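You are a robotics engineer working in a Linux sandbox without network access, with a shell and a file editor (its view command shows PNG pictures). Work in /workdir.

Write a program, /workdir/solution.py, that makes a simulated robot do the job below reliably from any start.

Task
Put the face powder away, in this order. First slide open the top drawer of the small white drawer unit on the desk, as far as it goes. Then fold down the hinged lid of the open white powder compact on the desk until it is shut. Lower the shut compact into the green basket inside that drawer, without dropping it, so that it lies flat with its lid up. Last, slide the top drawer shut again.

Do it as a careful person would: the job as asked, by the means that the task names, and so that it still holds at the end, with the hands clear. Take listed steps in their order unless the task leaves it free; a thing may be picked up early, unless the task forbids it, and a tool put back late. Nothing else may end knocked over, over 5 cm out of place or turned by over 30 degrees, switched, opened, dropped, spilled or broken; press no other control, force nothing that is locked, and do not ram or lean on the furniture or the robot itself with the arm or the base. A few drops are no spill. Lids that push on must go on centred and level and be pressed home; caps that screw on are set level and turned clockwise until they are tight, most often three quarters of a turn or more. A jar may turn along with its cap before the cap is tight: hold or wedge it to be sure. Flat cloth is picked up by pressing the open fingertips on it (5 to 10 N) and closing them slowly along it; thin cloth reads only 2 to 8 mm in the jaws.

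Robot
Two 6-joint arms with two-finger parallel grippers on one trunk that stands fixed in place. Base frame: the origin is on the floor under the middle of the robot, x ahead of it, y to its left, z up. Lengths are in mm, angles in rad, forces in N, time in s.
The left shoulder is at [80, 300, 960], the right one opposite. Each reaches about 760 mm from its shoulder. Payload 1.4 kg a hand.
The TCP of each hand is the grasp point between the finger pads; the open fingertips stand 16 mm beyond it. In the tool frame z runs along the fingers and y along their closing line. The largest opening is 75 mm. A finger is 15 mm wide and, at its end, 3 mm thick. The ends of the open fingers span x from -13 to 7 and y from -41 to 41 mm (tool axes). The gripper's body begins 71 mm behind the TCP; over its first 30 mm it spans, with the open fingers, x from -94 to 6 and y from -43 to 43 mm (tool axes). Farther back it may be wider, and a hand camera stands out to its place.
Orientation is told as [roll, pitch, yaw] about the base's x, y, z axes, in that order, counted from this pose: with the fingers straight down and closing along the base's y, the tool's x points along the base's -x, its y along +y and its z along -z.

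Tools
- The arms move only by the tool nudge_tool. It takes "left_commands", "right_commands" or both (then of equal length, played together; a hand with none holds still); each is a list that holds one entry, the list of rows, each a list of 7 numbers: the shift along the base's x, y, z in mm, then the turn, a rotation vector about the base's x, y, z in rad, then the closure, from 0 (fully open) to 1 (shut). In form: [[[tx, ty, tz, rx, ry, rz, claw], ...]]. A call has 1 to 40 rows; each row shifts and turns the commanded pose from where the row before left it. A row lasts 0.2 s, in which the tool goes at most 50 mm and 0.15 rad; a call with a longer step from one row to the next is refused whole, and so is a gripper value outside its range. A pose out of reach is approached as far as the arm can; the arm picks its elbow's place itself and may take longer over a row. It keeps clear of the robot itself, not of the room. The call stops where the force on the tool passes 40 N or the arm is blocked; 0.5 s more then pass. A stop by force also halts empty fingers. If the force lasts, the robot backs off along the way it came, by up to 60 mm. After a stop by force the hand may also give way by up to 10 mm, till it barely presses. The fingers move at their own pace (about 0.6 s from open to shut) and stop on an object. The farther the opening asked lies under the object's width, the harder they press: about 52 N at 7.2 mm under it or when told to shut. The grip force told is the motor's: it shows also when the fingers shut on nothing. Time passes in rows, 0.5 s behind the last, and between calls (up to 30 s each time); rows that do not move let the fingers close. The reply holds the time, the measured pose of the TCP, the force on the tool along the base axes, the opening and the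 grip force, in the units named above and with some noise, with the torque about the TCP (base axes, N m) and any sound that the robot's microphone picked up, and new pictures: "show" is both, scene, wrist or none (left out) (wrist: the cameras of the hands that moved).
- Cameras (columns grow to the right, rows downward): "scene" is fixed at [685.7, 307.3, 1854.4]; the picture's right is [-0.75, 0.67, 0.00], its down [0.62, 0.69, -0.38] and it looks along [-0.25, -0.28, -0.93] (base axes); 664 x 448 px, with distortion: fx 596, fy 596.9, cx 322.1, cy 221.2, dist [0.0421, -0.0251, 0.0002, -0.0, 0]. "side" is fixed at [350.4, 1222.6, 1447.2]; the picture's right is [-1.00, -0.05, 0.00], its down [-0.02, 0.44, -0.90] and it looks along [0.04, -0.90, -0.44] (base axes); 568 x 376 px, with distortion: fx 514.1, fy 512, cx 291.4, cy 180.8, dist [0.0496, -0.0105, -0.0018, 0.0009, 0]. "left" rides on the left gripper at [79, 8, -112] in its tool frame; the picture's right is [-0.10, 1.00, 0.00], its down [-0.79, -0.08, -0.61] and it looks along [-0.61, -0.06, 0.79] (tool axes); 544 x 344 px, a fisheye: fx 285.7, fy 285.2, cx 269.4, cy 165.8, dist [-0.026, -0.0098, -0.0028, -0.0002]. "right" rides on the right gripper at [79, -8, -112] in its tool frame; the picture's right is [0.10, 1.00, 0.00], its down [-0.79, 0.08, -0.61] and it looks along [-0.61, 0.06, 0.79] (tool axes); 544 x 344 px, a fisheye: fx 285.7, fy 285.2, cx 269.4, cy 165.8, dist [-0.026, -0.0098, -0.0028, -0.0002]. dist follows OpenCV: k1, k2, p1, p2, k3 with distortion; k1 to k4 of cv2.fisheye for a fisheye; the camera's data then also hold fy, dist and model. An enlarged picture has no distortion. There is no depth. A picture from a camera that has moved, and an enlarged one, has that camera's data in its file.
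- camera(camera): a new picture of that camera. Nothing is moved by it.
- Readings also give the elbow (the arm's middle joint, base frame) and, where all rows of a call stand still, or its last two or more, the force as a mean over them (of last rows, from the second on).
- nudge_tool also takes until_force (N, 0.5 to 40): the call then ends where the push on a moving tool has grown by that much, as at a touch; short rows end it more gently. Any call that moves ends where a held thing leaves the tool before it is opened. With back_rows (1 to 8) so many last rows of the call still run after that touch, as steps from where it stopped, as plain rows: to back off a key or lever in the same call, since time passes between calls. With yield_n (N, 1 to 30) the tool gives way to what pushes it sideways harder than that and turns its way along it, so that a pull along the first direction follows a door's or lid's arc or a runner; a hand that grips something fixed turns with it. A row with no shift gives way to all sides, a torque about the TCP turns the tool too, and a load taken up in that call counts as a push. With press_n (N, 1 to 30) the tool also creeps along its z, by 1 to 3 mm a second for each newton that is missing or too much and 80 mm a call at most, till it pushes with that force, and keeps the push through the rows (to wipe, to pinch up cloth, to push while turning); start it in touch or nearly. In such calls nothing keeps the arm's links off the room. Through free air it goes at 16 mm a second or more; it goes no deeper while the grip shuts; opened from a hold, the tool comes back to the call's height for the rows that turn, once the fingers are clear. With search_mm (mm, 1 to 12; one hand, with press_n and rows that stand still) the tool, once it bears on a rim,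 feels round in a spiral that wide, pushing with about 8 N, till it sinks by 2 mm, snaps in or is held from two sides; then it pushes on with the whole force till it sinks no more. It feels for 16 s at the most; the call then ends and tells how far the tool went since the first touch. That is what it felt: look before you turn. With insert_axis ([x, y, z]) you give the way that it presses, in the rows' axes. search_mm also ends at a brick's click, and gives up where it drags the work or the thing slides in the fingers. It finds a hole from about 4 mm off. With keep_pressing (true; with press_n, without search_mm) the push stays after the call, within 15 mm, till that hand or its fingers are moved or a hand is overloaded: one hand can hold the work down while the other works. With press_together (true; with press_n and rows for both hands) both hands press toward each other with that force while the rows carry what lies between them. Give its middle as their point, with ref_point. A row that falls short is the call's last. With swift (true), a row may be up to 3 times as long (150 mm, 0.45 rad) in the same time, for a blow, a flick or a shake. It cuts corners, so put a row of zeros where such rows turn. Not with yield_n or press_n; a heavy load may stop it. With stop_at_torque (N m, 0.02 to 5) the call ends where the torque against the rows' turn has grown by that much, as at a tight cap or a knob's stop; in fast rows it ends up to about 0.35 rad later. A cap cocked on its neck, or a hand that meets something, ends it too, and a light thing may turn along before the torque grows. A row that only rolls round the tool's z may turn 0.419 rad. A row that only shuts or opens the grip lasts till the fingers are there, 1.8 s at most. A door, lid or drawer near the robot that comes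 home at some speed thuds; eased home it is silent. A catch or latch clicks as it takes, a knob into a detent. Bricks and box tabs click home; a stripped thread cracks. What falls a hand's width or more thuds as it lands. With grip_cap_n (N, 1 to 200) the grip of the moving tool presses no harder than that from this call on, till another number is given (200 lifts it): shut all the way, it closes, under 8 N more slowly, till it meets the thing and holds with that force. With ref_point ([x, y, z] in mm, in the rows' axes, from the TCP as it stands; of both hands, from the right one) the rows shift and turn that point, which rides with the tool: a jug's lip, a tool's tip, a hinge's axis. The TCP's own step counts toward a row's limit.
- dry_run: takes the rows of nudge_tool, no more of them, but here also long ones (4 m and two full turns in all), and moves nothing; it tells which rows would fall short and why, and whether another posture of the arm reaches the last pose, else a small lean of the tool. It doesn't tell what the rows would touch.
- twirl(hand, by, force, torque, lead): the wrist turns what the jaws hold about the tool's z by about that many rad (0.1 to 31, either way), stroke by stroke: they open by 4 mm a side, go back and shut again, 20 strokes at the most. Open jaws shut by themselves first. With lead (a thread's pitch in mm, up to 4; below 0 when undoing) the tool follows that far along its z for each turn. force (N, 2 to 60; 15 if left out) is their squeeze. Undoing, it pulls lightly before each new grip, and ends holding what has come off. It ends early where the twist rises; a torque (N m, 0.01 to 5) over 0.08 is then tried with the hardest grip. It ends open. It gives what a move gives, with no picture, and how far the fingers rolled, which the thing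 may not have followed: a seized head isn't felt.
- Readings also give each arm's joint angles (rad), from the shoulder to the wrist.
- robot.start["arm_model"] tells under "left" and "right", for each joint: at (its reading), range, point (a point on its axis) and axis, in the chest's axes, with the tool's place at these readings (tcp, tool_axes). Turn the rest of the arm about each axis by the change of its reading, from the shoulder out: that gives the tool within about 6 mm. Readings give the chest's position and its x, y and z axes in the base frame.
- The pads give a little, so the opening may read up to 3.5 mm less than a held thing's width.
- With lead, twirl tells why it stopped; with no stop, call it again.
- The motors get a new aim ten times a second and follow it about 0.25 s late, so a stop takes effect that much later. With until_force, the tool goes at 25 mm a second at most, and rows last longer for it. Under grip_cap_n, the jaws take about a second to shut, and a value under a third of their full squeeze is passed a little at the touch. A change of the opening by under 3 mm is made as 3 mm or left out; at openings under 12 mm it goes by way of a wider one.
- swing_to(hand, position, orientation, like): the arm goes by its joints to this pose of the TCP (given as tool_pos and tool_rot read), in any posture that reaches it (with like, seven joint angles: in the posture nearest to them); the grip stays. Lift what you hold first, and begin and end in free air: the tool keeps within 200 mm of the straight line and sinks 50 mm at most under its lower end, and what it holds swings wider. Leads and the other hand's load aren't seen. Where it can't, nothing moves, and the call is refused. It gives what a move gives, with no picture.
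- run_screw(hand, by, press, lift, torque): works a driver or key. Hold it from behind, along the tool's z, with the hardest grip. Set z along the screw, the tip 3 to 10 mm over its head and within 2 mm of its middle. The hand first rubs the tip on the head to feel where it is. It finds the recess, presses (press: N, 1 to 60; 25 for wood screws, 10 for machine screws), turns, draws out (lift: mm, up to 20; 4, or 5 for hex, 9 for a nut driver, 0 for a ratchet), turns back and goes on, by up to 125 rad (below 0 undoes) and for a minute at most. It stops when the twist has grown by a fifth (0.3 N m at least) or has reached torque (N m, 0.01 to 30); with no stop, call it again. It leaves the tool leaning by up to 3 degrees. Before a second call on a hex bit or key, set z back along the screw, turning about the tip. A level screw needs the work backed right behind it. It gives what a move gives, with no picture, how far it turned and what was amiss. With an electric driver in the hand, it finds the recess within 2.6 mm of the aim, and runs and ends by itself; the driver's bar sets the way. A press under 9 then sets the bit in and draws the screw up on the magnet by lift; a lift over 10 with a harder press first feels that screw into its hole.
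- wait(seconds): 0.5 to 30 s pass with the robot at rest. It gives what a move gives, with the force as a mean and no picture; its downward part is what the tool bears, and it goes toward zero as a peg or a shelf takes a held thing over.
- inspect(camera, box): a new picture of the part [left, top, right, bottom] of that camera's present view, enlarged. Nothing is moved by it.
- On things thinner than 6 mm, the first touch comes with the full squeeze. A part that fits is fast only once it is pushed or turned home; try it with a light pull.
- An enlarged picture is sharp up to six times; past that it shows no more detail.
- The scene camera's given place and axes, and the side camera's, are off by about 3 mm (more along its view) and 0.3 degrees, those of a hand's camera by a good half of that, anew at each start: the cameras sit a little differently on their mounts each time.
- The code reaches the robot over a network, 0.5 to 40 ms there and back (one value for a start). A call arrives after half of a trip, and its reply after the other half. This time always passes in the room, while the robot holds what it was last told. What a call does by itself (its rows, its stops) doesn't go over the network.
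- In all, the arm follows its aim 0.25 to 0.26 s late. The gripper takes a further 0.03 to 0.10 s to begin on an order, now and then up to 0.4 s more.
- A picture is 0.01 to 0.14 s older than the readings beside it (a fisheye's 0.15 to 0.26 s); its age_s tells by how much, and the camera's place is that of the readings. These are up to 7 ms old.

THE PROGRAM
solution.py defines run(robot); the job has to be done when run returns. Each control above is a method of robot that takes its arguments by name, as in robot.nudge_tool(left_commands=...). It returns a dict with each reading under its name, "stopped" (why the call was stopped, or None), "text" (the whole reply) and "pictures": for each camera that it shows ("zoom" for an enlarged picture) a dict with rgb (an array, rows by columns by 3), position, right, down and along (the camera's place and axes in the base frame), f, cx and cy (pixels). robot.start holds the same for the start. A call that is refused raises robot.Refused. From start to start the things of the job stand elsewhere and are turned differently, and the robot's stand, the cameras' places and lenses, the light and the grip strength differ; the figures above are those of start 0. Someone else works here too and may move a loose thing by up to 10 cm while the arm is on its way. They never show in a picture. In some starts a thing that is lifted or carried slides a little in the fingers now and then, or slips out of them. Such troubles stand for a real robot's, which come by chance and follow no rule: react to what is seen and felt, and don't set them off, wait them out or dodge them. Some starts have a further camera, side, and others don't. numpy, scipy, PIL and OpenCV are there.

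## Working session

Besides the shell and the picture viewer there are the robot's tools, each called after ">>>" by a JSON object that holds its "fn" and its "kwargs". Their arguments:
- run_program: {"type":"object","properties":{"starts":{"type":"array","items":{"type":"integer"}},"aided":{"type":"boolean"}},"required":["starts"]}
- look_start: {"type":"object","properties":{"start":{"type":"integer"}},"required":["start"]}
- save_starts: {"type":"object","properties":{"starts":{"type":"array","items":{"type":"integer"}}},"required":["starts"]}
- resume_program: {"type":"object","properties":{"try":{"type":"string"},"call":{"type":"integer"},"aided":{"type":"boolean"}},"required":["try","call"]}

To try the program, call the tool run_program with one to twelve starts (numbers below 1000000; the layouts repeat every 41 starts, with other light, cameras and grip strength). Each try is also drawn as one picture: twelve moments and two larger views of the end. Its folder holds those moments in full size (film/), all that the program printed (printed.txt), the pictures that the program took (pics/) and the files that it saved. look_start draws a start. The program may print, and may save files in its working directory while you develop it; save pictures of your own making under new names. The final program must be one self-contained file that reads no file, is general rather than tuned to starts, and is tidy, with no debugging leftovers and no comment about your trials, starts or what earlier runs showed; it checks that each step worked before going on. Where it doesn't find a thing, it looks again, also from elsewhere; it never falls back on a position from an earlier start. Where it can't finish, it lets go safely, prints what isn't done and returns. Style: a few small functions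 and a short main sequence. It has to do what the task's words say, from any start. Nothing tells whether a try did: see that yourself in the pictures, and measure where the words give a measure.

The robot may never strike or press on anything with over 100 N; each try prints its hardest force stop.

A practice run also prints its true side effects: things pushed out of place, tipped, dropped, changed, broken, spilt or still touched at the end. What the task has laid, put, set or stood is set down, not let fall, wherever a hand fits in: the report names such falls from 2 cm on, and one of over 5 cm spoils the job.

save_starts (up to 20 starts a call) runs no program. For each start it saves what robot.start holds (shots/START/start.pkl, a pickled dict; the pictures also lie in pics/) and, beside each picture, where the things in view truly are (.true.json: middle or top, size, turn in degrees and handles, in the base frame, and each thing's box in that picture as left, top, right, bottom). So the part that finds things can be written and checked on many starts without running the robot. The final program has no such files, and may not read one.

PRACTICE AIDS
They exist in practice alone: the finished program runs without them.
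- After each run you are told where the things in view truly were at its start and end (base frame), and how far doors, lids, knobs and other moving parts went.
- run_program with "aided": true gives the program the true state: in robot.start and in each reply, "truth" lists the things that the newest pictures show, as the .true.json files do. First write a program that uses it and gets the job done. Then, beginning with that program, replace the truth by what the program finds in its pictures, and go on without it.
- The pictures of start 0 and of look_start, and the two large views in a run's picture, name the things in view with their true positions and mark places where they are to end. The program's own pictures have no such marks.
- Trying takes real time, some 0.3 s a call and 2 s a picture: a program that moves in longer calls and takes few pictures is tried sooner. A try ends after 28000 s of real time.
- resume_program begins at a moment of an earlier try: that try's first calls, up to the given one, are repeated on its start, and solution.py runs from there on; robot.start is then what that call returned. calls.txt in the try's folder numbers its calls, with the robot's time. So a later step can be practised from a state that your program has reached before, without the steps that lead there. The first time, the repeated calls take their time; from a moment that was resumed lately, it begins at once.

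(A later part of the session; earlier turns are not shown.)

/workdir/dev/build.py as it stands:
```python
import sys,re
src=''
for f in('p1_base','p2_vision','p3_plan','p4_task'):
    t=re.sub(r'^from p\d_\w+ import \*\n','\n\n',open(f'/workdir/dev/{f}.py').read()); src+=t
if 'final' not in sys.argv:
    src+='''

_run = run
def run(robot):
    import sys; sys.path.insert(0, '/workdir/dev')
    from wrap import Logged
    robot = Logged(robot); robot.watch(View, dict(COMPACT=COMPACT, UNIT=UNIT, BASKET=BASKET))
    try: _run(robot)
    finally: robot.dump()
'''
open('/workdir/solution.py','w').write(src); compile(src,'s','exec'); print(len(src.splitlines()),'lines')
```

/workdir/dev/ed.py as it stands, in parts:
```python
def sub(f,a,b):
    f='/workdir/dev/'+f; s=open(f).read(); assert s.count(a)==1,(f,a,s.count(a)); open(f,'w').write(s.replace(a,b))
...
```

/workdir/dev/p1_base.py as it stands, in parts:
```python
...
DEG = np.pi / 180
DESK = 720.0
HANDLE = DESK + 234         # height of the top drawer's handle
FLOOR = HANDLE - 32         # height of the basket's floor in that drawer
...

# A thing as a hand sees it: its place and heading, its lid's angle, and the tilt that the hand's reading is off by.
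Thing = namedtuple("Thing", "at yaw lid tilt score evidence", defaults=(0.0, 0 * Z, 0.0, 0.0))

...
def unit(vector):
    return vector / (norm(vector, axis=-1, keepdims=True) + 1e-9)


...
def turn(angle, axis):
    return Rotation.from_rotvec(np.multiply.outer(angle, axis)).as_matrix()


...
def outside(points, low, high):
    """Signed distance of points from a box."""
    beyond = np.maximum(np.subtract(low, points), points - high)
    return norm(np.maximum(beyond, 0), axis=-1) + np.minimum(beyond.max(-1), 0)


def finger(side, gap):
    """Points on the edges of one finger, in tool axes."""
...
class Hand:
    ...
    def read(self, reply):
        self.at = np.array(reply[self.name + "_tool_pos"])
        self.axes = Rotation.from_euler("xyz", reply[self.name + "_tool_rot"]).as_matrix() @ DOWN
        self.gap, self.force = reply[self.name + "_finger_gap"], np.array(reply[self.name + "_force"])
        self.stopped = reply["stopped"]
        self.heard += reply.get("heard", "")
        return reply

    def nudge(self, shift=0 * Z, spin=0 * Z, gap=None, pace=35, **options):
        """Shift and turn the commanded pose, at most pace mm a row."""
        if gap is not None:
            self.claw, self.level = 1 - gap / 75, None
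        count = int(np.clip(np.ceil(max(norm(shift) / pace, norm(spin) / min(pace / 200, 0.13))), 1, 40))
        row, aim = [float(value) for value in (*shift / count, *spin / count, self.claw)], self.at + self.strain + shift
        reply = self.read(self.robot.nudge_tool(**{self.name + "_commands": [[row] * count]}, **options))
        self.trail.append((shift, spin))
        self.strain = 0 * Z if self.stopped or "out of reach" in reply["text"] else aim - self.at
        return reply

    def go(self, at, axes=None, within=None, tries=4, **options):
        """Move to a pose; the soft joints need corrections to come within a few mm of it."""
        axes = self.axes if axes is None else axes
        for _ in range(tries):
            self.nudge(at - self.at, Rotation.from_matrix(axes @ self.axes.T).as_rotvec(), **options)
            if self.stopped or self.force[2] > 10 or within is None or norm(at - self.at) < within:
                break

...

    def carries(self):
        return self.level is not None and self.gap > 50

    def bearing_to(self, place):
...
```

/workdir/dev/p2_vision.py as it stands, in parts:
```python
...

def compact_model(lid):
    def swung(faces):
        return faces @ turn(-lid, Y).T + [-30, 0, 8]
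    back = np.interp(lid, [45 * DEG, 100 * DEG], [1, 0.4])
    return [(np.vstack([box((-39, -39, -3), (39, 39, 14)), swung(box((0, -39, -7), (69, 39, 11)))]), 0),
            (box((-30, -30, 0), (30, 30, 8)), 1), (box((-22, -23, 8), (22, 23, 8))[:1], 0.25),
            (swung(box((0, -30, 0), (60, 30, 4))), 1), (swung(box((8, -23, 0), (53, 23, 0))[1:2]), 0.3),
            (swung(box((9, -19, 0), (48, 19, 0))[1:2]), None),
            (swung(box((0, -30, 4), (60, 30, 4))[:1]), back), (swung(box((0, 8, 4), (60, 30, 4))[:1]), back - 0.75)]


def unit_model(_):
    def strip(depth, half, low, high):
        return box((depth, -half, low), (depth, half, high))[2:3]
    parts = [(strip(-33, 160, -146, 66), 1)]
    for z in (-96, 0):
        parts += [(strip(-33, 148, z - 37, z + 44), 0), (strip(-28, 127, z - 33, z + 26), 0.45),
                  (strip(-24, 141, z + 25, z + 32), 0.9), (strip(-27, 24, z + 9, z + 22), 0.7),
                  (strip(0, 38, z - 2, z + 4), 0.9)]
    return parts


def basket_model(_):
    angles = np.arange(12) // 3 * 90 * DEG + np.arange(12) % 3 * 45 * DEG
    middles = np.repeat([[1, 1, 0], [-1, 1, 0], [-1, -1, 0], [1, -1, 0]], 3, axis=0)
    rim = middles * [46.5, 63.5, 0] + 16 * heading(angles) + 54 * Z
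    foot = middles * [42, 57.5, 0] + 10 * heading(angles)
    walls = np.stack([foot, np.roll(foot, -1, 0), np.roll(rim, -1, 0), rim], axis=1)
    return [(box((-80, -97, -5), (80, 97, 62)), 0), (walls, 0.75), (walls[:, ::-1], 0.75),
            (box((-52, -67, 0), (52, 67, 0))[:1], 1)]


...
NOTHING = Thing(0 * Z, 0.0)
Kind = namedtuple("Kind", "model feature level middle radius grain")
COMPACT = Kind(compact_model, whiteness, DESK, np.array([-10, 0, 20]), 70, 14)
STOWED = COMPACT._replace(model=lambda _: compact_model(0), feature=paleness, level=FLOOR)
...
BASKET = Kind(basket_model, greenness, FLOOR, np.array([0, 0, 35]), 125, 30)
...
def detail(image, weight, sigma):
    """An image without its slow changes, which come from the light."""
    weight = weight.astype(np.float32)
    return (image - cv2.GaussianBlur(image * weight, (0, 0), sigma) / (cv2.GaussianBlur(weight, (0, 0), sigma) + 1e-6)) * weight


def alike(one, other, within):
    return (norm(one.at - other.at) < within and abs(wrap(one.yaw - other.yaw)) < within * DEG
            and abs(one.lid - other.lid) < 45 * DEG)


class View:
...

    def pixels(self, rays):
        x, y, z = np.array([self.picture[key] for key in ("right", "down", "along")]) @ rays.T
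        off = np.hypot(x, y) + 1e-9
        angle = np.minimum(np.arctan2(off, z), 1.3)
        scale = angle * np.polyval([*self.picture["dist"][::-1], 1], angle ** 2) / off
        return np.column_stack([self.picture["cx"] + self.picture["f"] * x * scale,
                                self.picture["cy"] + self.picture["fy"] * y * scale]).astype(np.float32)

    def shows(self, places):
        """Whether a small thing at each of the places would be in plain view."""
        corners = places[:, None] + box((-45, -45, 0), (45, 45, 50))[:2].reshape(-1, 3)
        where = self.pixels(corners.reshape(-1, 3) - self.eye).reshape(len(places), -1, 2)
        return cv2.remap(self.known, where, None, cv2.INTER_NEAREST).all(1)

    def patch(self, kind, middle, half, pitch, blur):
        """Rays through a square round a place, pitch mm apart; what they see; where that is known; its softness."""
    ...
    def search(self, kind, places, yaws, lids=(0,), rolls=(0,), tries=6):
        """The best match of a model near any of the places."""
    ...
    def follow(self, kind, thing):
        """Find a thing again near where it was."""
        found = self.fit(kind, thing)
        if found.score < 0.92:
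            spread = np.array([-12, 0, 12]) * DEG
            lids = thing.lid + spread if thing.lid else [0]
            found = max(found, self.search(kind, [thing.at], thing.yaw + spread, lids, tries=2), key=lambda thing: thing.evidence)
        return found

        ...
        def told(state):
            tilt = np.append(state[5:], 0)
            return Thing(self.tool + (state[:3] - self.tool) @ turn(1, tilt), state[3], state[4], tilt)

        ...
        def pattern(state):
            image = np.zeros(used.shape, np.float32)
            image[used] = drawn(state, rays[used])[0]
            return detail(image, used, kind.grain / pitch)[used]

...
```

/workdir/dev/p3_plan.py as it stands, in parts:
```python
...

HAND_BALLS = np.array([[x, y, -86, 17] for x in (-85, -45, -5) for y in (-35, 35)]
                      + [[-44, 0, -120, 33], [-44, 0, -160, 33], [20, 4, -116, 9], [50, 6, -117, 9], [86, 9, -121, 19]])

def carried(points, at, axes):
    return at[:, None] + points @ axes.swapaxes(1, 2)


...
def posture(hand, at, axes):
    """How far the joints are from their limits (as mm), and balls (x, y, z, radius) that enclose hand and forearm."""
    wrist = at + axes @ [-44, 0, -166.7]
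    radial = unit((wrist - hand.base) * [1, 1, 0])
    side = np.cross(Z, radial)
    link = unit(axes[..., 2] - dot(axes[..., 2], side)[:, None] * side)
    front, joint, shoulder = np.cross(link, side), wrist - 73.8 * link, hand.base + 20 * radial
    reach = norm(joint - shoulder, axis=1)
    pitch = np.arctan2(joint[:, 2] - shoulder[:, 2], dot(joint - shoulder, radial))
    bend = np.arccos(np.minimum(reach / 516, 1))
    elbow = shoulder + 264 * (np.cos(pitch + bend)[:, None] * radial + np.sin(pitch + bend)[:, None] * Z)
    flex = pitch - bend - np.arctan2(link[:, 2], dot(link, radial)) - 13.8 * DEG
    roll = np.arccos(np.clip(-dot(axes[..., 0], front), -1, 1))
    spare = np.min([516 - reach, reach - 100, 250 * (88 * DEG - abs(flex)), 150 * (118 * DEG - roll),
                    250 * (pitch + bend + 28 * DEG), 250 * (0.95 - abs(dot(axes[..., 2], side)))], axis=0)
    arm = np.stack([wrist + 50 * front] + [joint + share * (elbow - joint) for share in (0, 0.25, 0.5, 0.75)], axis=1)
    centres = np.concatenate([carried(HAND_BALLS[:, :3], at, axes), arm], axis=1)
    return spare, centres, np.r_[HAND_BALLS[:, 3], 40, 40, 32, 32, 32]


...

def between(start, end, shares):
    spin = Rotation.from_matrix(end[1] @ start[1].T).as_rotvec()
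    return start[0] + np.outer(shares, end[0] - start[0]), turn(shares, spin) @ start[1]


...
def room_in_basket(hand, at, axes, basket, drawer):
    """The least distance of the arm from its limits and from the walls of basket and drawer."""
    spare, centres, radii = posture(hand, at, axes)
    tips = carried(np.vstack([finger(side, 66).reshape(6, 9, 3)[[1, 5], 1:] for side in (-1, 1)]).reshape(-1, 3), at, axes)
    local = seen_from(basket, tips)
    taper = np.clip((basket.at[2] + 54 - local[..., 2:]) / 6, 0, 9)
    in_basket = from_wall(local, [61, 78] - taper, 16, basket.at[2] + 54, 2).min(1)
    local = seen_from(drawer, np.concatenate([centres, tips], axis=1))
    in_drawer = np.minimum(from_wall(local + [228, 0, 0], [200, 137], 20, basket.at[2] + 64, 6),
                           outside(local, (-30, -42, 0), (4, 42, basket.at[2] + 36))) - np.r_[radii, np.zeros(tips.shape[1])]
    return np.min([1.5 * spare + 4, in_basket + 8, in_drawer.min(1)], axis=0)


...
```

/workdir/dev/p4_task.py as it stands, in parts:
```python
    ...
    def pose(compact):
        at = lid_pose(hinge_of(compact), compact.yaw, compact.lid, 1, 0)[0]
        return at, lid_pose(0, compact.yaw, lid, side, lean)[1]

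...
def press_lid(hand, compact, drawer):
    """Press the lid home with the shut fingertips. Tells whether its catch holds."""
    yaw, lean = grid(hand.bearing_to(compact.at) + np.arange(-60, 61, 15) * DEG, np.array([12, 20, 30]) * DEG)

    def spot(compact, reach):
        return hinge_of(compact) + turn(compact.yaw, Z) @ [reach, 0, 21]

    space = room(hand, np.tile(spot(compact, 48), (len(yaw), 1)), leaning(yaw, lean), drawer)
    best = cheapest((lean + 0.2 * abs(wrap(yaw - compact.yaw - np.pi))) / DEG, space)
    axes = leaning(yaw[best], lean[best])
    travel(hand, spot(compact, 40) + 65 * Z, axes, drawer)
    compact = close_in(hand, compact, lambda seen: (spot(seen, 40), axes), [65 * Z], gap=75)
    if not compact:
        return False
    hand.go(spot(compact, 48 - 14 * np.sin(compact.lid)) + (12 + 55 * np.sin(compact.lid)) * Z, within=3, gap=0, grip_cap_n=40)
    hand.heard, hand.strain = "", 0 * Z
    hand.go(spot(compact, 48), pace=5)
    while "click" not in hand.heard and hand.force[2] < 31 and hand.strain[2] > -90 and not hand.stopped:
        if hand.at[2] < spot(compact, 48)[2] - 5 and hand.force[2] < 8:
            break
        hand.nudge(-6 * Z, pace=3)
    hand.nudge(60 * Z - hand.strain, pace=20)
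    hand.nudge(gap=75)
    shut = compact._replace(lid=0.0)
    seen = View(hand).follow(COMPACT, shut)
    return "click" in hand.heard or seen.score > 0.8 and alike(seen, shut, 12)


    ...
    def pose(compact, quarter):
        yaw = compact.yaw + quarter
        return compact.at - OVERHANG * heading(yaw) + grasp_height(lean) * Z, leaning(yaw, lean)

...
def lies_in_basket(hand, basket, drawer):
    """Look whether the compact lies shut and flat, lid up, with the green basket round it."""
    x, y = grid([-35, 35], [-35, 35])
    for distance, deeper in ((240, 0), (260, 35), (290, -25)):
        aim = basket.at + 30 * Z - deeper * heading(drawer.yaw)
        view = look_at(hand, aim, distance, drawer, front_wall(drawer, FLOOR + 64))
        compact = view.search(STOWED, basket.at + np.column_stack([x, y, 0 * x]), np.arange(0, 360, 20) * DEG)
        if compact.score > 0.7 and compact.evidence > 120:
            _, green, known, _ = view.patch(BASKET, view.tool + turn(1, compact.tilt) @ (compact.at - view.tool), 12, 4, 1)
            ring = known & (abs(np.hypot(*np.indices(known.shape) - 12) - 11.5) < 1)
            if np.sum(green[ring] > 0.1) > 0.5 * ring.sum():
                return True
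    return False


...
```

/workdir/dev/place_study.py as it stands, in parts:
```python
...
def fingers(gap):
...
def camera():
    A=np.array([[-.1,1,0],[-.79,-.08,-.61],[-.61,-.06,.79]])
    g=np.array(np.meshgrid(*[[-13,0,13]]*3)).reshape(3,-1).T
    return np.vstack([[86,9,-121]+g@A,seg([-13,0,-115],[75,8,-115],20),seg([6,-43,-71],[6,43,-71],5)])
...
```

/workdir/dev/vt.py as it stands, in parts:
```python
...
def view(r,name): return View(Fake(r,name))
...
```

```bash
cd /workdir; sed -n 185,215p runs/020_start64/trace.txt | cut -c1-300; head -45 runs/020_start64/trace.txt | cut -c1-200; grep -n "B\[" runs/020_start66/trace.txt | cut -c1-200 | head -30
```

```text
156 shut_drawer/slide t248 d[3,-4,0] p[744,-79,944] F[-27,-7,2] g8  
157 shut_drawer/slide t248 d[-5,7,0] p[743,-78,944] F[-10,-2,1] g8  
158 shut_drawer/slide t250 d[0,0,0] p[742,-78,944] F[0,1,-1] g50  
159 shut_drawer t252 d[-76,78,0] p[674,-10,946] F[2,1,0] g50  
160 shut_drawer/take_handle t252 d[41,-40,-1] p[712,-50,964] F[-7,-3,2] g50  
161 shut_drawer/take_handle t253 d[2,0,-20] p[713,-48,938] F[-4,-2,2] g50  
162 shut_drawer/take_handle t254 d[2,-1,6] p[714,-50,940] F[-4,-1,1] g50  
163 shut_drawer/take_handle t256 d[32,-32,4] p[749,-83,952] F[-11,-4,2] g50  
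164 shut_drawer/take_handle t256 d[-2,1,-7] p[748,-81,942] F[-1,0,-1] g50  
165 take_handle/grip t257 d[0,0,0] p[748,-82,943] F[-7,-3,1] g9  
166 take_handle/grip t258 d[0,0,0] p[748,-82,943] F[-7,-3,1] g9  
167 shut_drawer/slide t260 d[3,-4,2] p[749,-83,943] F[-10,-3,2] g9  
168 shut_drawer/slide t262 d[3,-4,0] p[749,-83,943] F[-14,-4,2] g9  
169 shut_drawer/slide t264 d[4,-3,0] p[750,-83,943] F[-26,-6,3] g9  
170 shut_drawer/slide t266 d[4,-3,0] p[749,-83,944] F[0,0,0] g9 !stopped in row 8 (right hand): the force on the tool passed its limit at 40 N (the readings are from after the !stops so far: 1, the hardest at 40 N 
171 shut_drawer/slide t267 d[0,0,0] p[749,-83,944] F[-4,0,0] g9  !stops so far: 1, the hardest at 40 N 
172 shut_drawer/slide t268 d[0,0,0] p[749,-83,944] F[-2,0,1] g50  !stops so far: 1, the hardest at 40 N 
173 shut_drawer t270 d[-77,79,0] p[673,-6,932] F[7,4,-4] g50  !stops so far: 1, the hardest at 40 N 
  1  t2 d[-107,181,119] p[290,480,1002] F[-2,-1,-3] g75  
  2 open_drawer t4 d[4,51,124] p[401,-252,1010] F[3,-1,0] g75  
  3 open_drawer/find_handle t7 d[69,232,-31] p[469,-21,978] F[-3,-6,2] g75  
  4 open_drawer/find_handle t8 d[0,0,0] p[469,-20,978] F[-2,-4,2] g75   D0 C[449,180,724] y-176 t0 L100 B[849,-163] y-60
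      = search UNIT [744,-84,950] y136 L-0 tilt[-0.6  2.4] s0.81 e811
  5 open_drawer/find_handle t11 d[197,13,-28] p[663,-6,958] F[-9,-5,3] g75  
  6 open_drawer/find_handle t11 d[0,0,0] p[663,-6,958] F[-5,-3,2] g75   D0 C[449,180,724] y-176 t0 L100 B[849,-163] y-60
      = fit UNIT [743,-90,945] y136 L-0 tilt[-1.1  1.5] s0.76 e549
  7 open_drawer/take_handle t13 d[51,-57,-14] p[713,-63,944] F[-10,-4,4] g50  
  8 open_drawer/take_handle t14 d[33,-31,1] p[748,-91,944] F[-1,0,1] g50  
  9 take_handle/grip t15 d[0,0,0] p[748,-91,943] F[-5,-1,2] g9  
 10 take_handle/grip t16 d[0,0,0] p[748,-91,943] F[-5,-1,1] g9  
 11 open_drawer/slide t18 d[-43,42,0] p[713,-54,944] F[12,2,-1] g9  
 12 open_drawer/slide t20 d[-41,43,0] p[674,-14,944] F[9,2,0] g9  
 13 open_drawer/slide t22 d[-40,45,0] p[637,24,945] F[8,1,0] g9  
 14 open_drawer/slide t24 d[-42,43,1] p[596,66,945] F[7,1,1] g9  
 15 open_drawer/slide t27 d[-42,43,0] p[554,108,946] F[2,-4,2] g9  
 16 open_drawer/slide t29 d[-5,3,1] p[551,111,946] F[4,-2,2] g9  
 17 open_drawer/slide t31 d[-4,4,0] p[546,116,946] F[1,-6,2] g9  
 18 open_drawer/slide t33 d[-3,4,0] p[543,119,946] F[1,-5,2] g9  
 19 open_drawer/slide t35 d[-3,4,0] p[539,122,946] F[2,-5,2] g9  
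 20 open_drawer/slide t37 d[-4,3,0] p[536,125,946] F[1,-6,2] g9  
 21 open_drawer/slide t39 d[-4,3,0] p[532,130,947] F[2,-5,2] g9  
 22 open_drawer/slide t42 d[-4,4,0] p[529,133,947] F[2,-5,1] g9  
 23 open_drawer/slide t44 d[-4,4,0] p[527,135,946] F[0,-8,2] g9  
 24 open_drawer/slide t46 d[-3,4,0] p[523,139,947] F[1,-6,2] g9  
 25 open_drawer/slide t48 d[-3,4,0] p[520,142,947] F[1,-7,3] g9  
 26 open_drawer/slide t50 d[-3,4,0] p[520,143,947] F[2,-8,2] g9  
 27 open_drawer/slide t52 d[-3,4,0] p[519,143,947] F[2,-8,4] g9  
 28 open_drawer/slide t54 d[-4,3,0] p[519,143,947] F[4,-10,3] g9  
 29 open_drawer/slide t56 d[-3,4,0] p[519,144,947] F[4,-10,2] g9  
 30 open_drawer/slide t58 d[-3,4,0] p[519,144,948] F[5,-9,2] g9  
 31 open_drawer/slide t61 d[-3,4,0] p[519,144,948] F[7,-8,3] g9  
 32 open_drawer/slide t63 d[-3,4,1] p[518,144,948] F[6,-11,3] g9  
 33 open_drawer/slide t64 d[34,-35,0] p[521,142,947] F[4,4,1] g9  
 34 open_drawer/slide t65 d[0,0,0] p[519,146,940] F[1,1,0] g50  
 35 open_drawer t66 d[-36,35,7] p[481,183,952] F[-2,-4,2] g50  
 36 open_drawer t68 d[2,-1,106] p[482,184,1062] F[-6,-10,-4] g50  
 37 open_drawer t72 d[-162,-544,-27] p[321,-359,1022] F[-2,1,-3] g50  
 38 look_at/travel t77 d[307,-431,109] p[597,54,1116] F[-11,8,-7] g75  
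 39 find_basket/look_at t78 d[0,0,0] p[598,53,1117] F[-5,4,-4] g75   D320 C[449,180,724] y-176 t0 L100 B[622,64] y-60
      = search BASKET [630,77,926] y118 L0 tilt[-1.9  2.6] s0.93 e1258
 40 look_at/travel t80 d[-49,50,0] p[550,99,1110] F[6,-4,4] g75  
 41 look_at/travel t82 d[-111,152,-189] p[438,249,921] F[5,-3,1] g75  
 42 find_compact/look_at t83 d[0,0,0] p[437,249,920] F[4,-2,1] g75   D320 C[449,180,724] y-176 t0 L100 B[622,64] y-60
4:  4 open_drawer/find_handle t8 d[0,0,0] p[467,-24,979] F[-2,-2,2] g75   D0 C[422,170,724] y104 t0 L100 B[776,-223] y-33
7:  6 open_drawer/find_handle t11 d[0,0,0] p[630,-40,960] F[-4,-2,1] g75   D0 C[422,170,724] y104 t0 L100 B[776,-223] y-33
40: 38 find_basket/look_at t75 d[0,0,0] p[575,24,1127] F[-5,2,-4] g75   D320 C[422,170,724] y104 t0 L100 B[600,-9] y-33
43: 40 find_compact/look_at t79 d[0,0,0] p[447,221,925] F[3,-1,1] g75   D320 C[422,170,724] y104 t0 L100 B[600,-9] y-33
46: 42 find_compact/look_at t84 d[0,0,0] p[399,148,888] F[3,-1,1] g75   D320 C[422,170,724] y104 t0 L100 B[600,-9] y-33
50: 45 fold_lid/close_in t91 d[0,0,0] p[396,139,818] F[0,0,2] g45   D320 C[422,170,724] y104 t0 L100 B[600,-9] y-33
56: 50 fold_lid/close_in t97 d[0,0,0] p[429,129,775] F[1,-2,1] g45   D320 C[422,170,724] y104 t0 L100 B[600,-9] y-33
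60: 53 fold_lid/holds t102 d[0,0,0] p[431,130,777] F[0,0,1] g4   D320 C[429,147,727] y104 t3 L66 B[600,-9] y-33
77: 69 find_compact/look_at t118 d[0,0,0] p[481,261,931] F[-4,-1,-1] g75   D320 C[425,282,724] y133 t0 L42 B[600,-9] y-33
81: 72 fold_lid/close_in t125 d[0,0,0] p[397,315,795] F[-2,-1,1] g51   D320 C[425,282,724] y133 t0 L42 B[600,-9] y-33
84: 74 fold_lid/close_in t128 d[0,0,0] p[420,287,759] F[-2,0,2] g45   D320 C[425,282,724] y133 t0 L42 B[600,-9] y-33
88: 77 fold_lid/holds t133 d[0,0,0] p[421,287,759] F[-1,-1,0] g3   D320 C[425,282,725] y131 t2 L36 B[600,-9] y-33
104: 92 find_compact/look_at t147 d[0,0,0] p[471,257,930] F[-2,0,-1] g75   D320 C[419,284,724] y134 t0 L19 B[600,-9] y-33
108: 95 press_lid/close_in t156 d[0,0,0] p[413,287,813] F[2,0,0] g75   D320 C[419,284,724] y134 t0 L19 B[600,-9] y-33
119:105 press_lid t167 d[0,0,0] p[409,294,804] F[1,0,-2] g75   D320 C[419,284,724] y134 t0 L-0 B[600,-9] y-33
122:107 find_compact/look_at t169 d[0,0,0] p[385,306,901] F[0,1,-2] g75   D320 C[419,284,724] y134 t0 L-0 B[600,-9] y-33
128:112 pick_up/close_in t178 d[0,0,0] p[393,286,792] F[2,1,-2] g75   D320 C[419,284,724] y134 t0 L-0 B[600,-9] y-33
131:114 pick_up/close_in t180 d[0,0,0] p[408,294,759] F[-3,-1,1] g75   D320 C[419,284,724] y134 t0 L-0 B[600,-9] y-33
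134:116 pick_up/close_in t183 d[0,0,0] p[406,294,737] F[-3,-1,5] g75   D320 C[419,284,724] y134 t0 L-0 B[600,-9] y-33
139:120 pick_up/holds t186 d[0,0,0] p[409,294,736] F[-4,1,9] g60   D320 C[419,283,724] y134 t0 L-0 B[600,-9] y-33
144:124 hover/glimpse t194 d[0,0,0] p[540,39,1031] F[-7,5,-5] g60   D320 C[550,30,1015] y134 t0 L0 B[600,-9] y-33
145:125 hover/glimpse t195 d[0,0,0] p[540,39,1031] F[-8,4,-5] g60   D320 C[550,30,1015] y134 t0 L0 B[600,-9] y-33
146:126 hover/glimpse t196 d[0,0,0] p[540,39,1031] F[-8,4,-4] g60   D320 C[550,30,1015] y134 t0 L0 B[600,-9] y-33
178:145 lies_in_basket/look_at t221 d[0,0,0] p[584,-15,1094] F[-4,2,-2] g75   D320 C[589,11,926] y138 t0 L-0 B[583,-2] y-39
```

```bash
cd /workdir; for s in 59 60 65 66; do echo == $s; grep "shut_drawer/slide" runs/020_start$s/trace.txt | cut -c1-130 | tail -14; grep "take_handle/grip" runs/020_start$s/trace.txt | head -1; done
```

```text
== 59
139 shut_drawer/slide t222 d[42,-43,-2] p[495,148,957] F[-2,8,0] g9  
140 shut_drawer/slide t225 d[42,-43,0] p[540,104,956] F[-3,5,0] g9  
141 shut_drawer/slide t227 d[43,-42,-1] p[587,56,956] F[-6,1,0] g9  
142 shut_drawer/slide t229 d[42,-43,-1] p[629,14,955] F[-8,-2,0] g9  
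143 shut_drawer/slide t231 d[42,-43,0] p[673,-31,955] F[-11,-3,1] g9  
144 shut_drawer/slide t233 d[4,-4,0] p[678,-35,955] F[-10,-4,0] g9  
145 shut_drawer/slide t235 d[4,-3,0] p[681,-38,955] F[-12,-4,0] g9  
146 shut_drawer/slide t237 d[4,-4,0] p[684,-42,955] F[-11,-4,0] g9  
147 shut_drawer/slide t240 d[4,-4,0] p[689,-47,955] F[-8,-2,-1] g9  
148 shut_drawer/slide t242 d[3,-4,0] p[691,-49,955] F[-11,-3,-1] g9  
149 shut_drawer/slide t244 d[3,-4,0] p[694,-52,955] F[-13,-4,1] g9  !heard: thud 
150 shut_drawer/slide t246 d[4,-3,0] p[695,-53,954] F[-23,-7,2] g9  
151 shut_drawer/slide t247 d[-3,3,0] p[695,-52,955] F[-16,-4,1] g9  
152 shut_drawer/slide t249 d[0,0,0] p[694,-51,955] F[-1,0,0] g50  
  9 take_handle/grip t15 d[0,0,0] p[692,-51,954] F[-5,-2,1] g9  
== 60
161 shut_drawer/slide t257 d[43,-42,-2] p[513,100,973] F[-8,0,0] g9  
162 shut_drawer/slide t259 d[42,-42,0] p[559,55,973] F[-8,0,0] g9  
163 shut_drawer/slide t262 d[43,-42,0] p[603,12,973] F[-11,-3,2] g9  
164 shut_drawer/slide t264 d[43,-42,0] p[647,-32,973] F[-17,-7,1] g9  
165 shut_drawer/slide t266 d[43,-42,0] p[692,-76,974] F[-13,-4,0] g9  
166 shut_drawer/slide t268 d[5,-5,1] p[696,-81,974] F[-14,-4,0] g9  
167 shut_drawer/slide t270 d[4,-3,0] p[701,-85,974] F[-15,-4,0] g9  
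168 shut_drawer/slide t272 d[4,-4,0] p[704,-89,974] F[-14,-4,1] g9  
169 shut_drawer/slide t274 d[3,-4,0] p[708,-92,974] F[-14,-4,0] g9  
170 shut_drawer/slide t276 d[4,-3,0] p[712,-96,974] F[-15,-4,2] g9  
171 shut_drawer/slide t278 d[3,-4,0] p[713,-97,974] F[-21,-5,2] g9  !heard: thud 
172 shut_drawer/slide t279 d[-1,1,-1] p[713,-97,974] F[-15,-4,2] g9  
173 shut_drawer/slide t280 d[0,0,0] p[718,-102,979] F[-7,-2,1] g50  
  9 take_handle/grip t15 d[0,0,0] p[714,-97,974] F[-8,-2,2] g9  
== 65
137 shut_drawer/slide t221 d[43,-42,-2] p[497,63,948] F[-9,2,-1] g9  !stops so far: 1, the hardest at 40 N 
138 shut_drawer/slide t223 d[43,-42,-2] p[545,16,946] F[-10,0,0] g9  !stops so far: 1, the hardest at 40 N 
139 shut_drawer/slide t225 d[43,-42,-1] p[589,-26,946] F[-13,-4,0] g9  !stops so far: 1, the hardest at 40 N 
140 shut_drawer/slide t227 d[43,-42,-1] p[634,-71,945] F[-16,-5,1] g9  !stops so far: 1, the hardest at 40 N 
141 shut_drawer/slide t229 d[4,-4,-1] p[637,-74,945] F[-14,-2,0] g9  !stops so far: 1, the hardest at 40 N 
142 shut_drawer/slide t232 d[4,-4,0] p[642,-78,945] F[-14,-2,1] g9  !stops so far: 1, the hardest at 40 N 
143 shut_drawer/slide t234 d[3,-4,0] p[645,-81,945] F[-14,-2,1] g9  !stops so far: 1, the hardest at 40 N 
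144 shut_drawer/slide t236 d[4,-3,0] p[648,-84,944] F[-15,-3,1] g9  !stops so far: 1, the hardest at 40 N 
145 shut_drawer/slide t238 d[4,-3,0] p[651,-87,944] F[-14,-4,1] g9  !stops so far: 1, the hardest at 40 N 
146 shut_drawer/slide t240 d[4,-3,0] p[655,-92,944] F[-15,-3,0] g9  !stops so far: 1, the hardest at 40 N 
147 shut_drawer/slide t242 d[3,-4,0] p[657,-93,944] F[-19,-3,1] g9  !heard: thud !stops so far: 1, the hardest at 40 N 
148 shut_drawer/slide t244 d[4,-3,0] p[657,-93,944] F[-22,-4,1] g9  !stops so far: 1, the hardest at 40 N 
149 shut_drawer/slide t245 d[-7,7,0] p[657,-93,944] F[-13,-2,2] g9  !stops so far: 1, the hardest at 40 N 
150 shut_drawer/slide t246 d[0,0,0] p[664,-99,952] F[-4,-1,0] g50  !stops so far: 1, the hardest at 40 N 
  9 take_handle/grip t15 d[0,0,0] p[656,-92,944] F[-4,-1,1] g9  
== 66
155 shut_drawer/slide t240 d[42,-43,2] p[520,67,946] F[-4,2,0] g9  
156 shut_drawer/slide t242 d[42,-43,-2] p[564,22,945] F[-2,2,1] g9  
157 shut_drawer/slide t244 d[42,-42,-1] p[605,-20,944] F[-11,-3,1] g9  
158 shut_drawer/slide t246 d[42,-43,-2] p[648,-63,943] F[-9,-1,0] g9  
159 shut_drawer/slide t249 d[42,-43,-1] p[690,-106,942] F[-8,-1,0] g9  
160 shut_drawer/slide t251 d[4,-3,0] p[696,-112,942] F[-11,-2,1] g9  
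161 shut_drawer/slide t253 d[4,-3,0] p[699,-115,942] F[-11,-2,1] g9  
162 shut_drawer/slide t255 d[3,-4,0] p[702,-118,942] F[-9,-1,1] g9  
163 shut_drawer/slide t257 d[4,-3,0] p[706,-122,942] F[-11,-2,1] g9  
164 shut_drawer/slide t259 d[3,-4,0] p[709,-125,942] F[-10,0,1] g9  
165 shut_drawer/slide t262 d[4,-3,0] p[711,-126,942] F[-17,-3,2] g9  !heard: thud 
166 shut_drawer/slide t264 d[4,-3,0] p[711,-127,941] F[-29,-5,2] g9  
167 shut_drawer/slide t264 d[-4,4,-1] p[711,-127,942] F[-20,-4,1] g9  
168 shut_drawer/slide t266 d[0,0,0] p[710,-126,942] F[-2,-1,0] g50  
  9 take_handle/grip t15 d[0,0,0] p[710,-126,942] F[-3,0,0] g9  
```

```bash
cd /workdir; cp -r dev dev_before_tidy 2>/dev/null; python3 dev/build.py final; awk 'length>120{print FILENAME":"FNR": "length}' dev/p[1-4]*.py; python3 -m pyflakes solution.py 2>&1 | head; cat dev/ed.py; cat dev/wrap.py
```

```text
929 lines
dev/p2_vision.py:86: 128
dev/p2_vision.py:174: 130
dev/p3_plan.py:155: 123
dev/p3_plan.py:161: 125
dev/p4_task.py:180: 127
dev/p4_task.py:323: 123
python3.13: No module named pyflakes
def sub(f,a,b):
    f='/workdir/dev/'+f; s=open(f).read(); assert s.count(a)==1,(f,a,s.count(a)); open(f,'w').write(s.replace(a,b))
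def func(f,name,text):
    import re
    f='/workdir/dev/'+f; s=open(f).read()
    m=re.search(r'^def '+name+r'\(.*?(?=\n\n\n|\n*\Z)',s,re.S|re.M); assert m,name
    open(f,'w').write(s[:m.start()]+text.strip('\n')+s[m.end():])
import pickle, numpy as np, sys, time, traceback
np.set_printoptions(precision=1,suppress=True,linewidth=170)
class Logged:
    def __init__(s,robot):
        s.r=robot; s.start=robot.start; s.Refused=robot.Refused; s.log=[('start',{},robot.start)]; s.truth={}; s.n=0; s.lines=[]; s.fits=[]
        s.note(robot.start)
    def note(s,r):
        for t in r.get('truth',[]): s.truth[t['name']]=t
    def brief(s,r):
        T={t['name']:t for t in r.get('truth',[])}; o=''
        if 'face drawer' in T: o+=f" D{T['face drawer']['now']:.0f}"
        c=T.get('setting powder compact')
        if c: o+=f" C{[int(v) for v in c['centre']]} y{(c['yaw']+90)%360-180:.0f} t{c['tilt']}"
        c=T.get('setting powder compact lid')
        if c: o+=f" L{c['now']:.0f}"
        c=T.get('green basket')
        if c: o+=f" B{[int(v) for v in c['centre'][:2]]} y{c['yaw']:.0f}"
        return o.replace(', ',',')
    def __getattr__(s,name):
        def call(**k):
            f=sys._getframe(1); names=[]
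            while f and f.f_code.co_name!='run': names.append(f.f_code.co_name); f=f.f_back
            tag='/'.join([n for n in names[::-1] if n not in('nudge','__init__','go','shut_compact','stow')][-2:])
            r=getattr(s.r,name)(**k); s.n+=1
            s.log.append((tag,k,r)); s.note(r)
            line=f"{s.n:3d} {tag}"
            for h in('left','right'):
                if h+'_commands' in k:
                    d=np.sum(k[h+'_commands'][0],0)
                    line+=f" t{r['clock']:.0f} d{d[:3].round().astype(int).tolist()} p{np.round(r[h+'_tool_pos']).astype(int).tolist()} F{np.round(r[h+'_force']).astype(int).tolist()} g{r[h+'_finger_gap']:.0f}".replace(', ',',')
            ex=[f'!{a}: {str(v)[:50]}' for a,v in r.items() if not any(w in a for w in ('_tool_','_force','_torque','_gap','_joint','_elbow','chest','allow','truth','pictures','text','clock','stopped','taken',' force'))]
            s.lines.append(' '.join([line,('!'+r['stopped'][:110] if r['stopped'] else ''),*ex,s.brief(r) if r.get('pictures') else '']))
            return r
        return call
    def watch(s,View,kinds):
        depth=[0]
        for m in('fit','search','follow'):
            def wrapped(v,kind,*a,_f=getattr(View,m),_m=m,**k):
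                depth[0]+=1
                try: t=_f(v,kind,*a,**k)
                finally: depth[0]-=1
                if not depth[0]:
                    name=([n for n,x in kinds.items() if x.model is kind.model]+['COMPACT'])[0]
                    s.fits.append((s.n,name,tuple(t),np.packbits(v.known>0)))
                    if not(_m=='fit' and name=='BASKET' and t.score<0.75): s.lines.append(f"      = {_m} {name} {t.at.round().astype(int).tolist()} y{(np.degrees(t.yaw)+180)%360-180:.0f} L{np.degrees(t.lid):.0f} tilt{np.degrees(t.tilt[:2])} s{t.score:.2f} e{t.evidence:.0f}".replace(', ',','))
                return t
            setattr(View,m,wrapped)
    def dump(s):
        pickle.dump([(t,k,{a:b for a,b in r.items() if a!='text'}) for t,k,r in s.log],open('log.pkl','wb'))
        pickle.dump(s.fits,open('fits.pkl','wb'))
        open('trace.txt','w').write('\n'.join(s.lines)+'\n')
```

```bash
cd /workdir/dev; cat > /tmp/tidy.py <<'EOF'
import sys; sys.path.insert(0,'/workdir/dev')
from ed import *
# ---- p1
f='p1_base.py'
sub(f,'DESK = 720.0\n','DESK = 720.0                # height of the desk\n')
sub(f,'''# A thing as a hand sees it: its place and heading, its lid's angle, and the tilt that the hand's reading is off by.
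''','''# A thing as a hand sees it: its place and heading, its lid's angle, the tilt that the hand's reading is off by,
# how well the model matches (0 to 1), and that match weighted by how much of the thing shows.
''')
sub(f,'''        row, aim = [float(value) for value in (*shift / count, *spin / count, self.claw)], self.at + self.strain + shift
''','''        row = [float(value) for value in (*shift / count, *spin / count, self.claw)]
        aim = self.at + self.strain + shift
''')
sub(f,'''    def carries(self):
''','''    def carries(self):
        """Whether the shut compact is still between the fingers."""
''')
# ---- p2
f='p2_vision.py'
sub(f,'''def compact_model(lid):
''','''def compact_model(lid):
    """A square white case with a pan of powder, and a lid with a mirror, hinged at its back."""
''')
sub(f,'''def unit_model(_):
''','''def unit_model(_):
    """The fronts and handles of the unit's two upper drawers, about the middle of the top handle."""
''')
sub(f,'''def basket_model(_):
''','''def basket_model(_):
    """A tapered tub with rounded corners, about the middle of its floor."""
''')
sub(f,'''Kind = namedtuple("Kind", "model feature level middle radius grain")
''','''# How to look for a thing: its model, the colour feature that shows it, the height it stands at,
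# the middle and radius of the region compared, and the size of its details.
Kind = namedtuple("Kind", "model feature level middle radius grain")
''')
sub(f,'''    return (image - cv2.GaussianBlur(image * weight, (0, 0), sigma) / (cv2.GaussianBlur(weight, (0, 0), sigma) + 1e-6)) * weight
''','''    slow = cv2.GaussianBlur(image * weight, (0, 0), sigma) / (cv2.GaussianBlur(weight, (0, 0), sigma) + 1e-6)
    return (image - slow) * weight
''')
sub(f,'''def alike(one, other, within):
''','''def alike(one, other, within):
    """Whether two sightings agree to within so many mm and degrees."""
''')
sub(f,'''    def pixels(self, rays):
''','''    def pixels(self, rays):
        """Where rays from the camera fall in its fisheye picture."""
''')
sub(f,'''            found = max(found, self.search(kind, [thing.at], thing.yaw + spread, lids, tries=2), key=lambda thing: thing.evidence)
''','''            nearby = self.search(kind, [thing.at], thing.yaw + spread, lids, tries=2)
            found = max(found, nearby, key=lambda thing: thing.evidence)
''')
# ---- p3
f='p3_plan.py'
sub(f,'''HAND_BALLS = np.array(''','''# Balls (x, y, z, radius; tool axes) that enclose the gripper's body and, last, its camera.
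HAND_BALLS = np.array(''')
sub(f,'''def carried(points, at, axes):
''','''def carried(points, at, axes):
    """Where points that ride with the tool are at each pose."""
''')
sub(f,'''    """How far the joints are from their limits (as mm), and balls (x, y, z, radius) that enclose hand and forearm."""
''','''    """How far the joints are from their limits (as mm), and the centres and radii of balls round hand and forearm."""
''')
sub(f,'''def between(start, end, shares):
''','''def between(start, end, shares):
    """The poses at these shares of the straight way between two poses."""
''')
sub(f,'''    tips = carried(np.vstack([finger(side, 66).reshape(6, 9, 3)[[1, 5], 1:] for side in (-1, 1)]).reshape(-1, 3), at, axes)
''','''    edges = np.vstack([finger(side, 66).reshape(6, 9, 3)[[1, 5], 1:] for side in (-1, 1)])
    tips = carried(edges.reshape(-1, 3), at, axes)
''')
sub(f,'''                           outside(local, (-30, -42, 0), (4, 42, basket.at[2] + 36))) - np.r_[radii, np.zeros(tips.shape[1])]
''','''                           outside(local, (-30, -42, 0), (4, 42, basket.at[2] + 36)))
    in_drawer -= np.r_[radii, np.zeros(tips.shape[1])]
''')
# ---- p4
f='p4_task.py'
sub(f,'''    hand.go(spot(compact, 48 - 14 * np.sin(compact.lid)) + (12 + 55 * np.sin(compact.lid)) * Z, within=3, gap=0, grip_cap_n=40)
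''','''    ajar = np.sin(compact.lid)
    hand.go(spot(compact, 48 - 14 * ajar) + (12 + 55 * ajar) * Z, within=3, gap=0, grip_cap_n=40)
''')
sub(f,'''            _, green, known, _ = view.patch(BASKET, view.tool + turn(1, compact.tilt) @ (compact.at - view.tool), 12, 4, 1)
''','''            shown_at = view.tool + turn(1, compact.tilt) @ (compact.at - view.tool)
            _, green, known, _ = view.patch(BASKET, shown_at, 12, 4, 1)
''')
EOF
python3 /tmp/tidy.py; cd ..; python3 dev/build.py final; awk 'length>120{print FILENAME":"FNR": "length}' solution.py; python3 - <<'EOF'
import ast,collections
src=open('/workdir/solution.py').read(); t=ast.parse(src)
names=collections.Counter(n.id for n in ast.walk(t) if isinstance(n,ast.Name) and isinstance(n.ctx,ast.Load))
attrs=collections.Counter(n.attr for n in ast.walk(t) if isinstance(n,ast.Attribute))
for n in ast.walk(t):
    if isinstance(n,ast.FunctionDef):
        if not names[n.name] and not attrs[n.name]: print('unused',n.name)
        if n.end_lineno-n.lineno>28: print(n.name,n.end_lineno-n.lineno+1)
print(sum(isinstance(n,ast.FunctionDef) for n in ast.walk(t)))
EOF
grep -n -i "start\b\|trial\|run \|earlier" solution.py | head -20
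```

```text
948 lines
unused run
unused __init__
unused __init__
fit 37
87
102:        self.base = np.add(robot.start["chest position"], [60, 300 if name == "left" else -300, 0])
103:        self.strain = 0 * Z     # how far the commands have run ahead of the hand since this was last cleared
106:        self.read(robot.start)
359:            trial = state + (change - 10) * steps
360:            doubts = np.r_[(told(trial).at[2] - kind.level) / 8, trial[5:] / (3 * DEG)]
361:            return np.r_[25 * (unit(pattern(trial)) - seen), doubts, (change - 10) / 15]
439:def between(start, end, shares):
441:    spin = Rotation.from_matrix(end[1] @ start[1].T).as_rotvec()
442:    return start[0] + np.outer(shares, end[0] - start[0]), turn(shares, spin) @ start[1]
447:    start, end = (hand.at, hand.axes), (at, axes)
451:               for pose in (start, end) for out in (0, 70)]
456:        legs = [between(a, b, np.linspace(0.1, 0.9, 7)) for a, b in zip([start] + route, route)]
458:        lengths.append(sum(norm(b[0] - a[0]) + 100 * norm(b[1] - a[1]) for a, b in zip([start] + route, route)))
507:    lids, start = np.arange(compact.lid, FOLDED, -14 * DEG), hinge_of(compact)
513:        hinges = start + np.outer(np.minimum(1.5 * share, 1), end - start) + 14 * Z
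609:    start, stuck = hand.at, 0.0
611:        before, went, lag = hand.at, norm(hand.at - start), hand.strain @ way
613:            way = unit((hand.at - start) * [1, 1, 0])
```

```bash
cd /workdir/dev; python3 - <<'EOF'
from ed import *
f='p2_vision.py'
sub(f,'''            trial = state + (change - 10) * steps
            doubts = np.r_[(told(trial).at[2] - kind.level) / 8, trial[5:] / (3 * DEG)]
            return np.r_[25 * (unit(pattern(trial)) - seen), doubts, (change - 10) / 15]
''','''            guess = state + (change - 10) * steps
            doubts = np.r_[(told(guess).at[2] - kind.level) / 8, guess[5:] / (3 * DEG)]
            return np.r_[25 * (unit(pattern(guess)) - seen), doubts, (change - 10) / 15]
''')
EOF
cd ..; python3 dev/build.py
```

```text
957 lines
```

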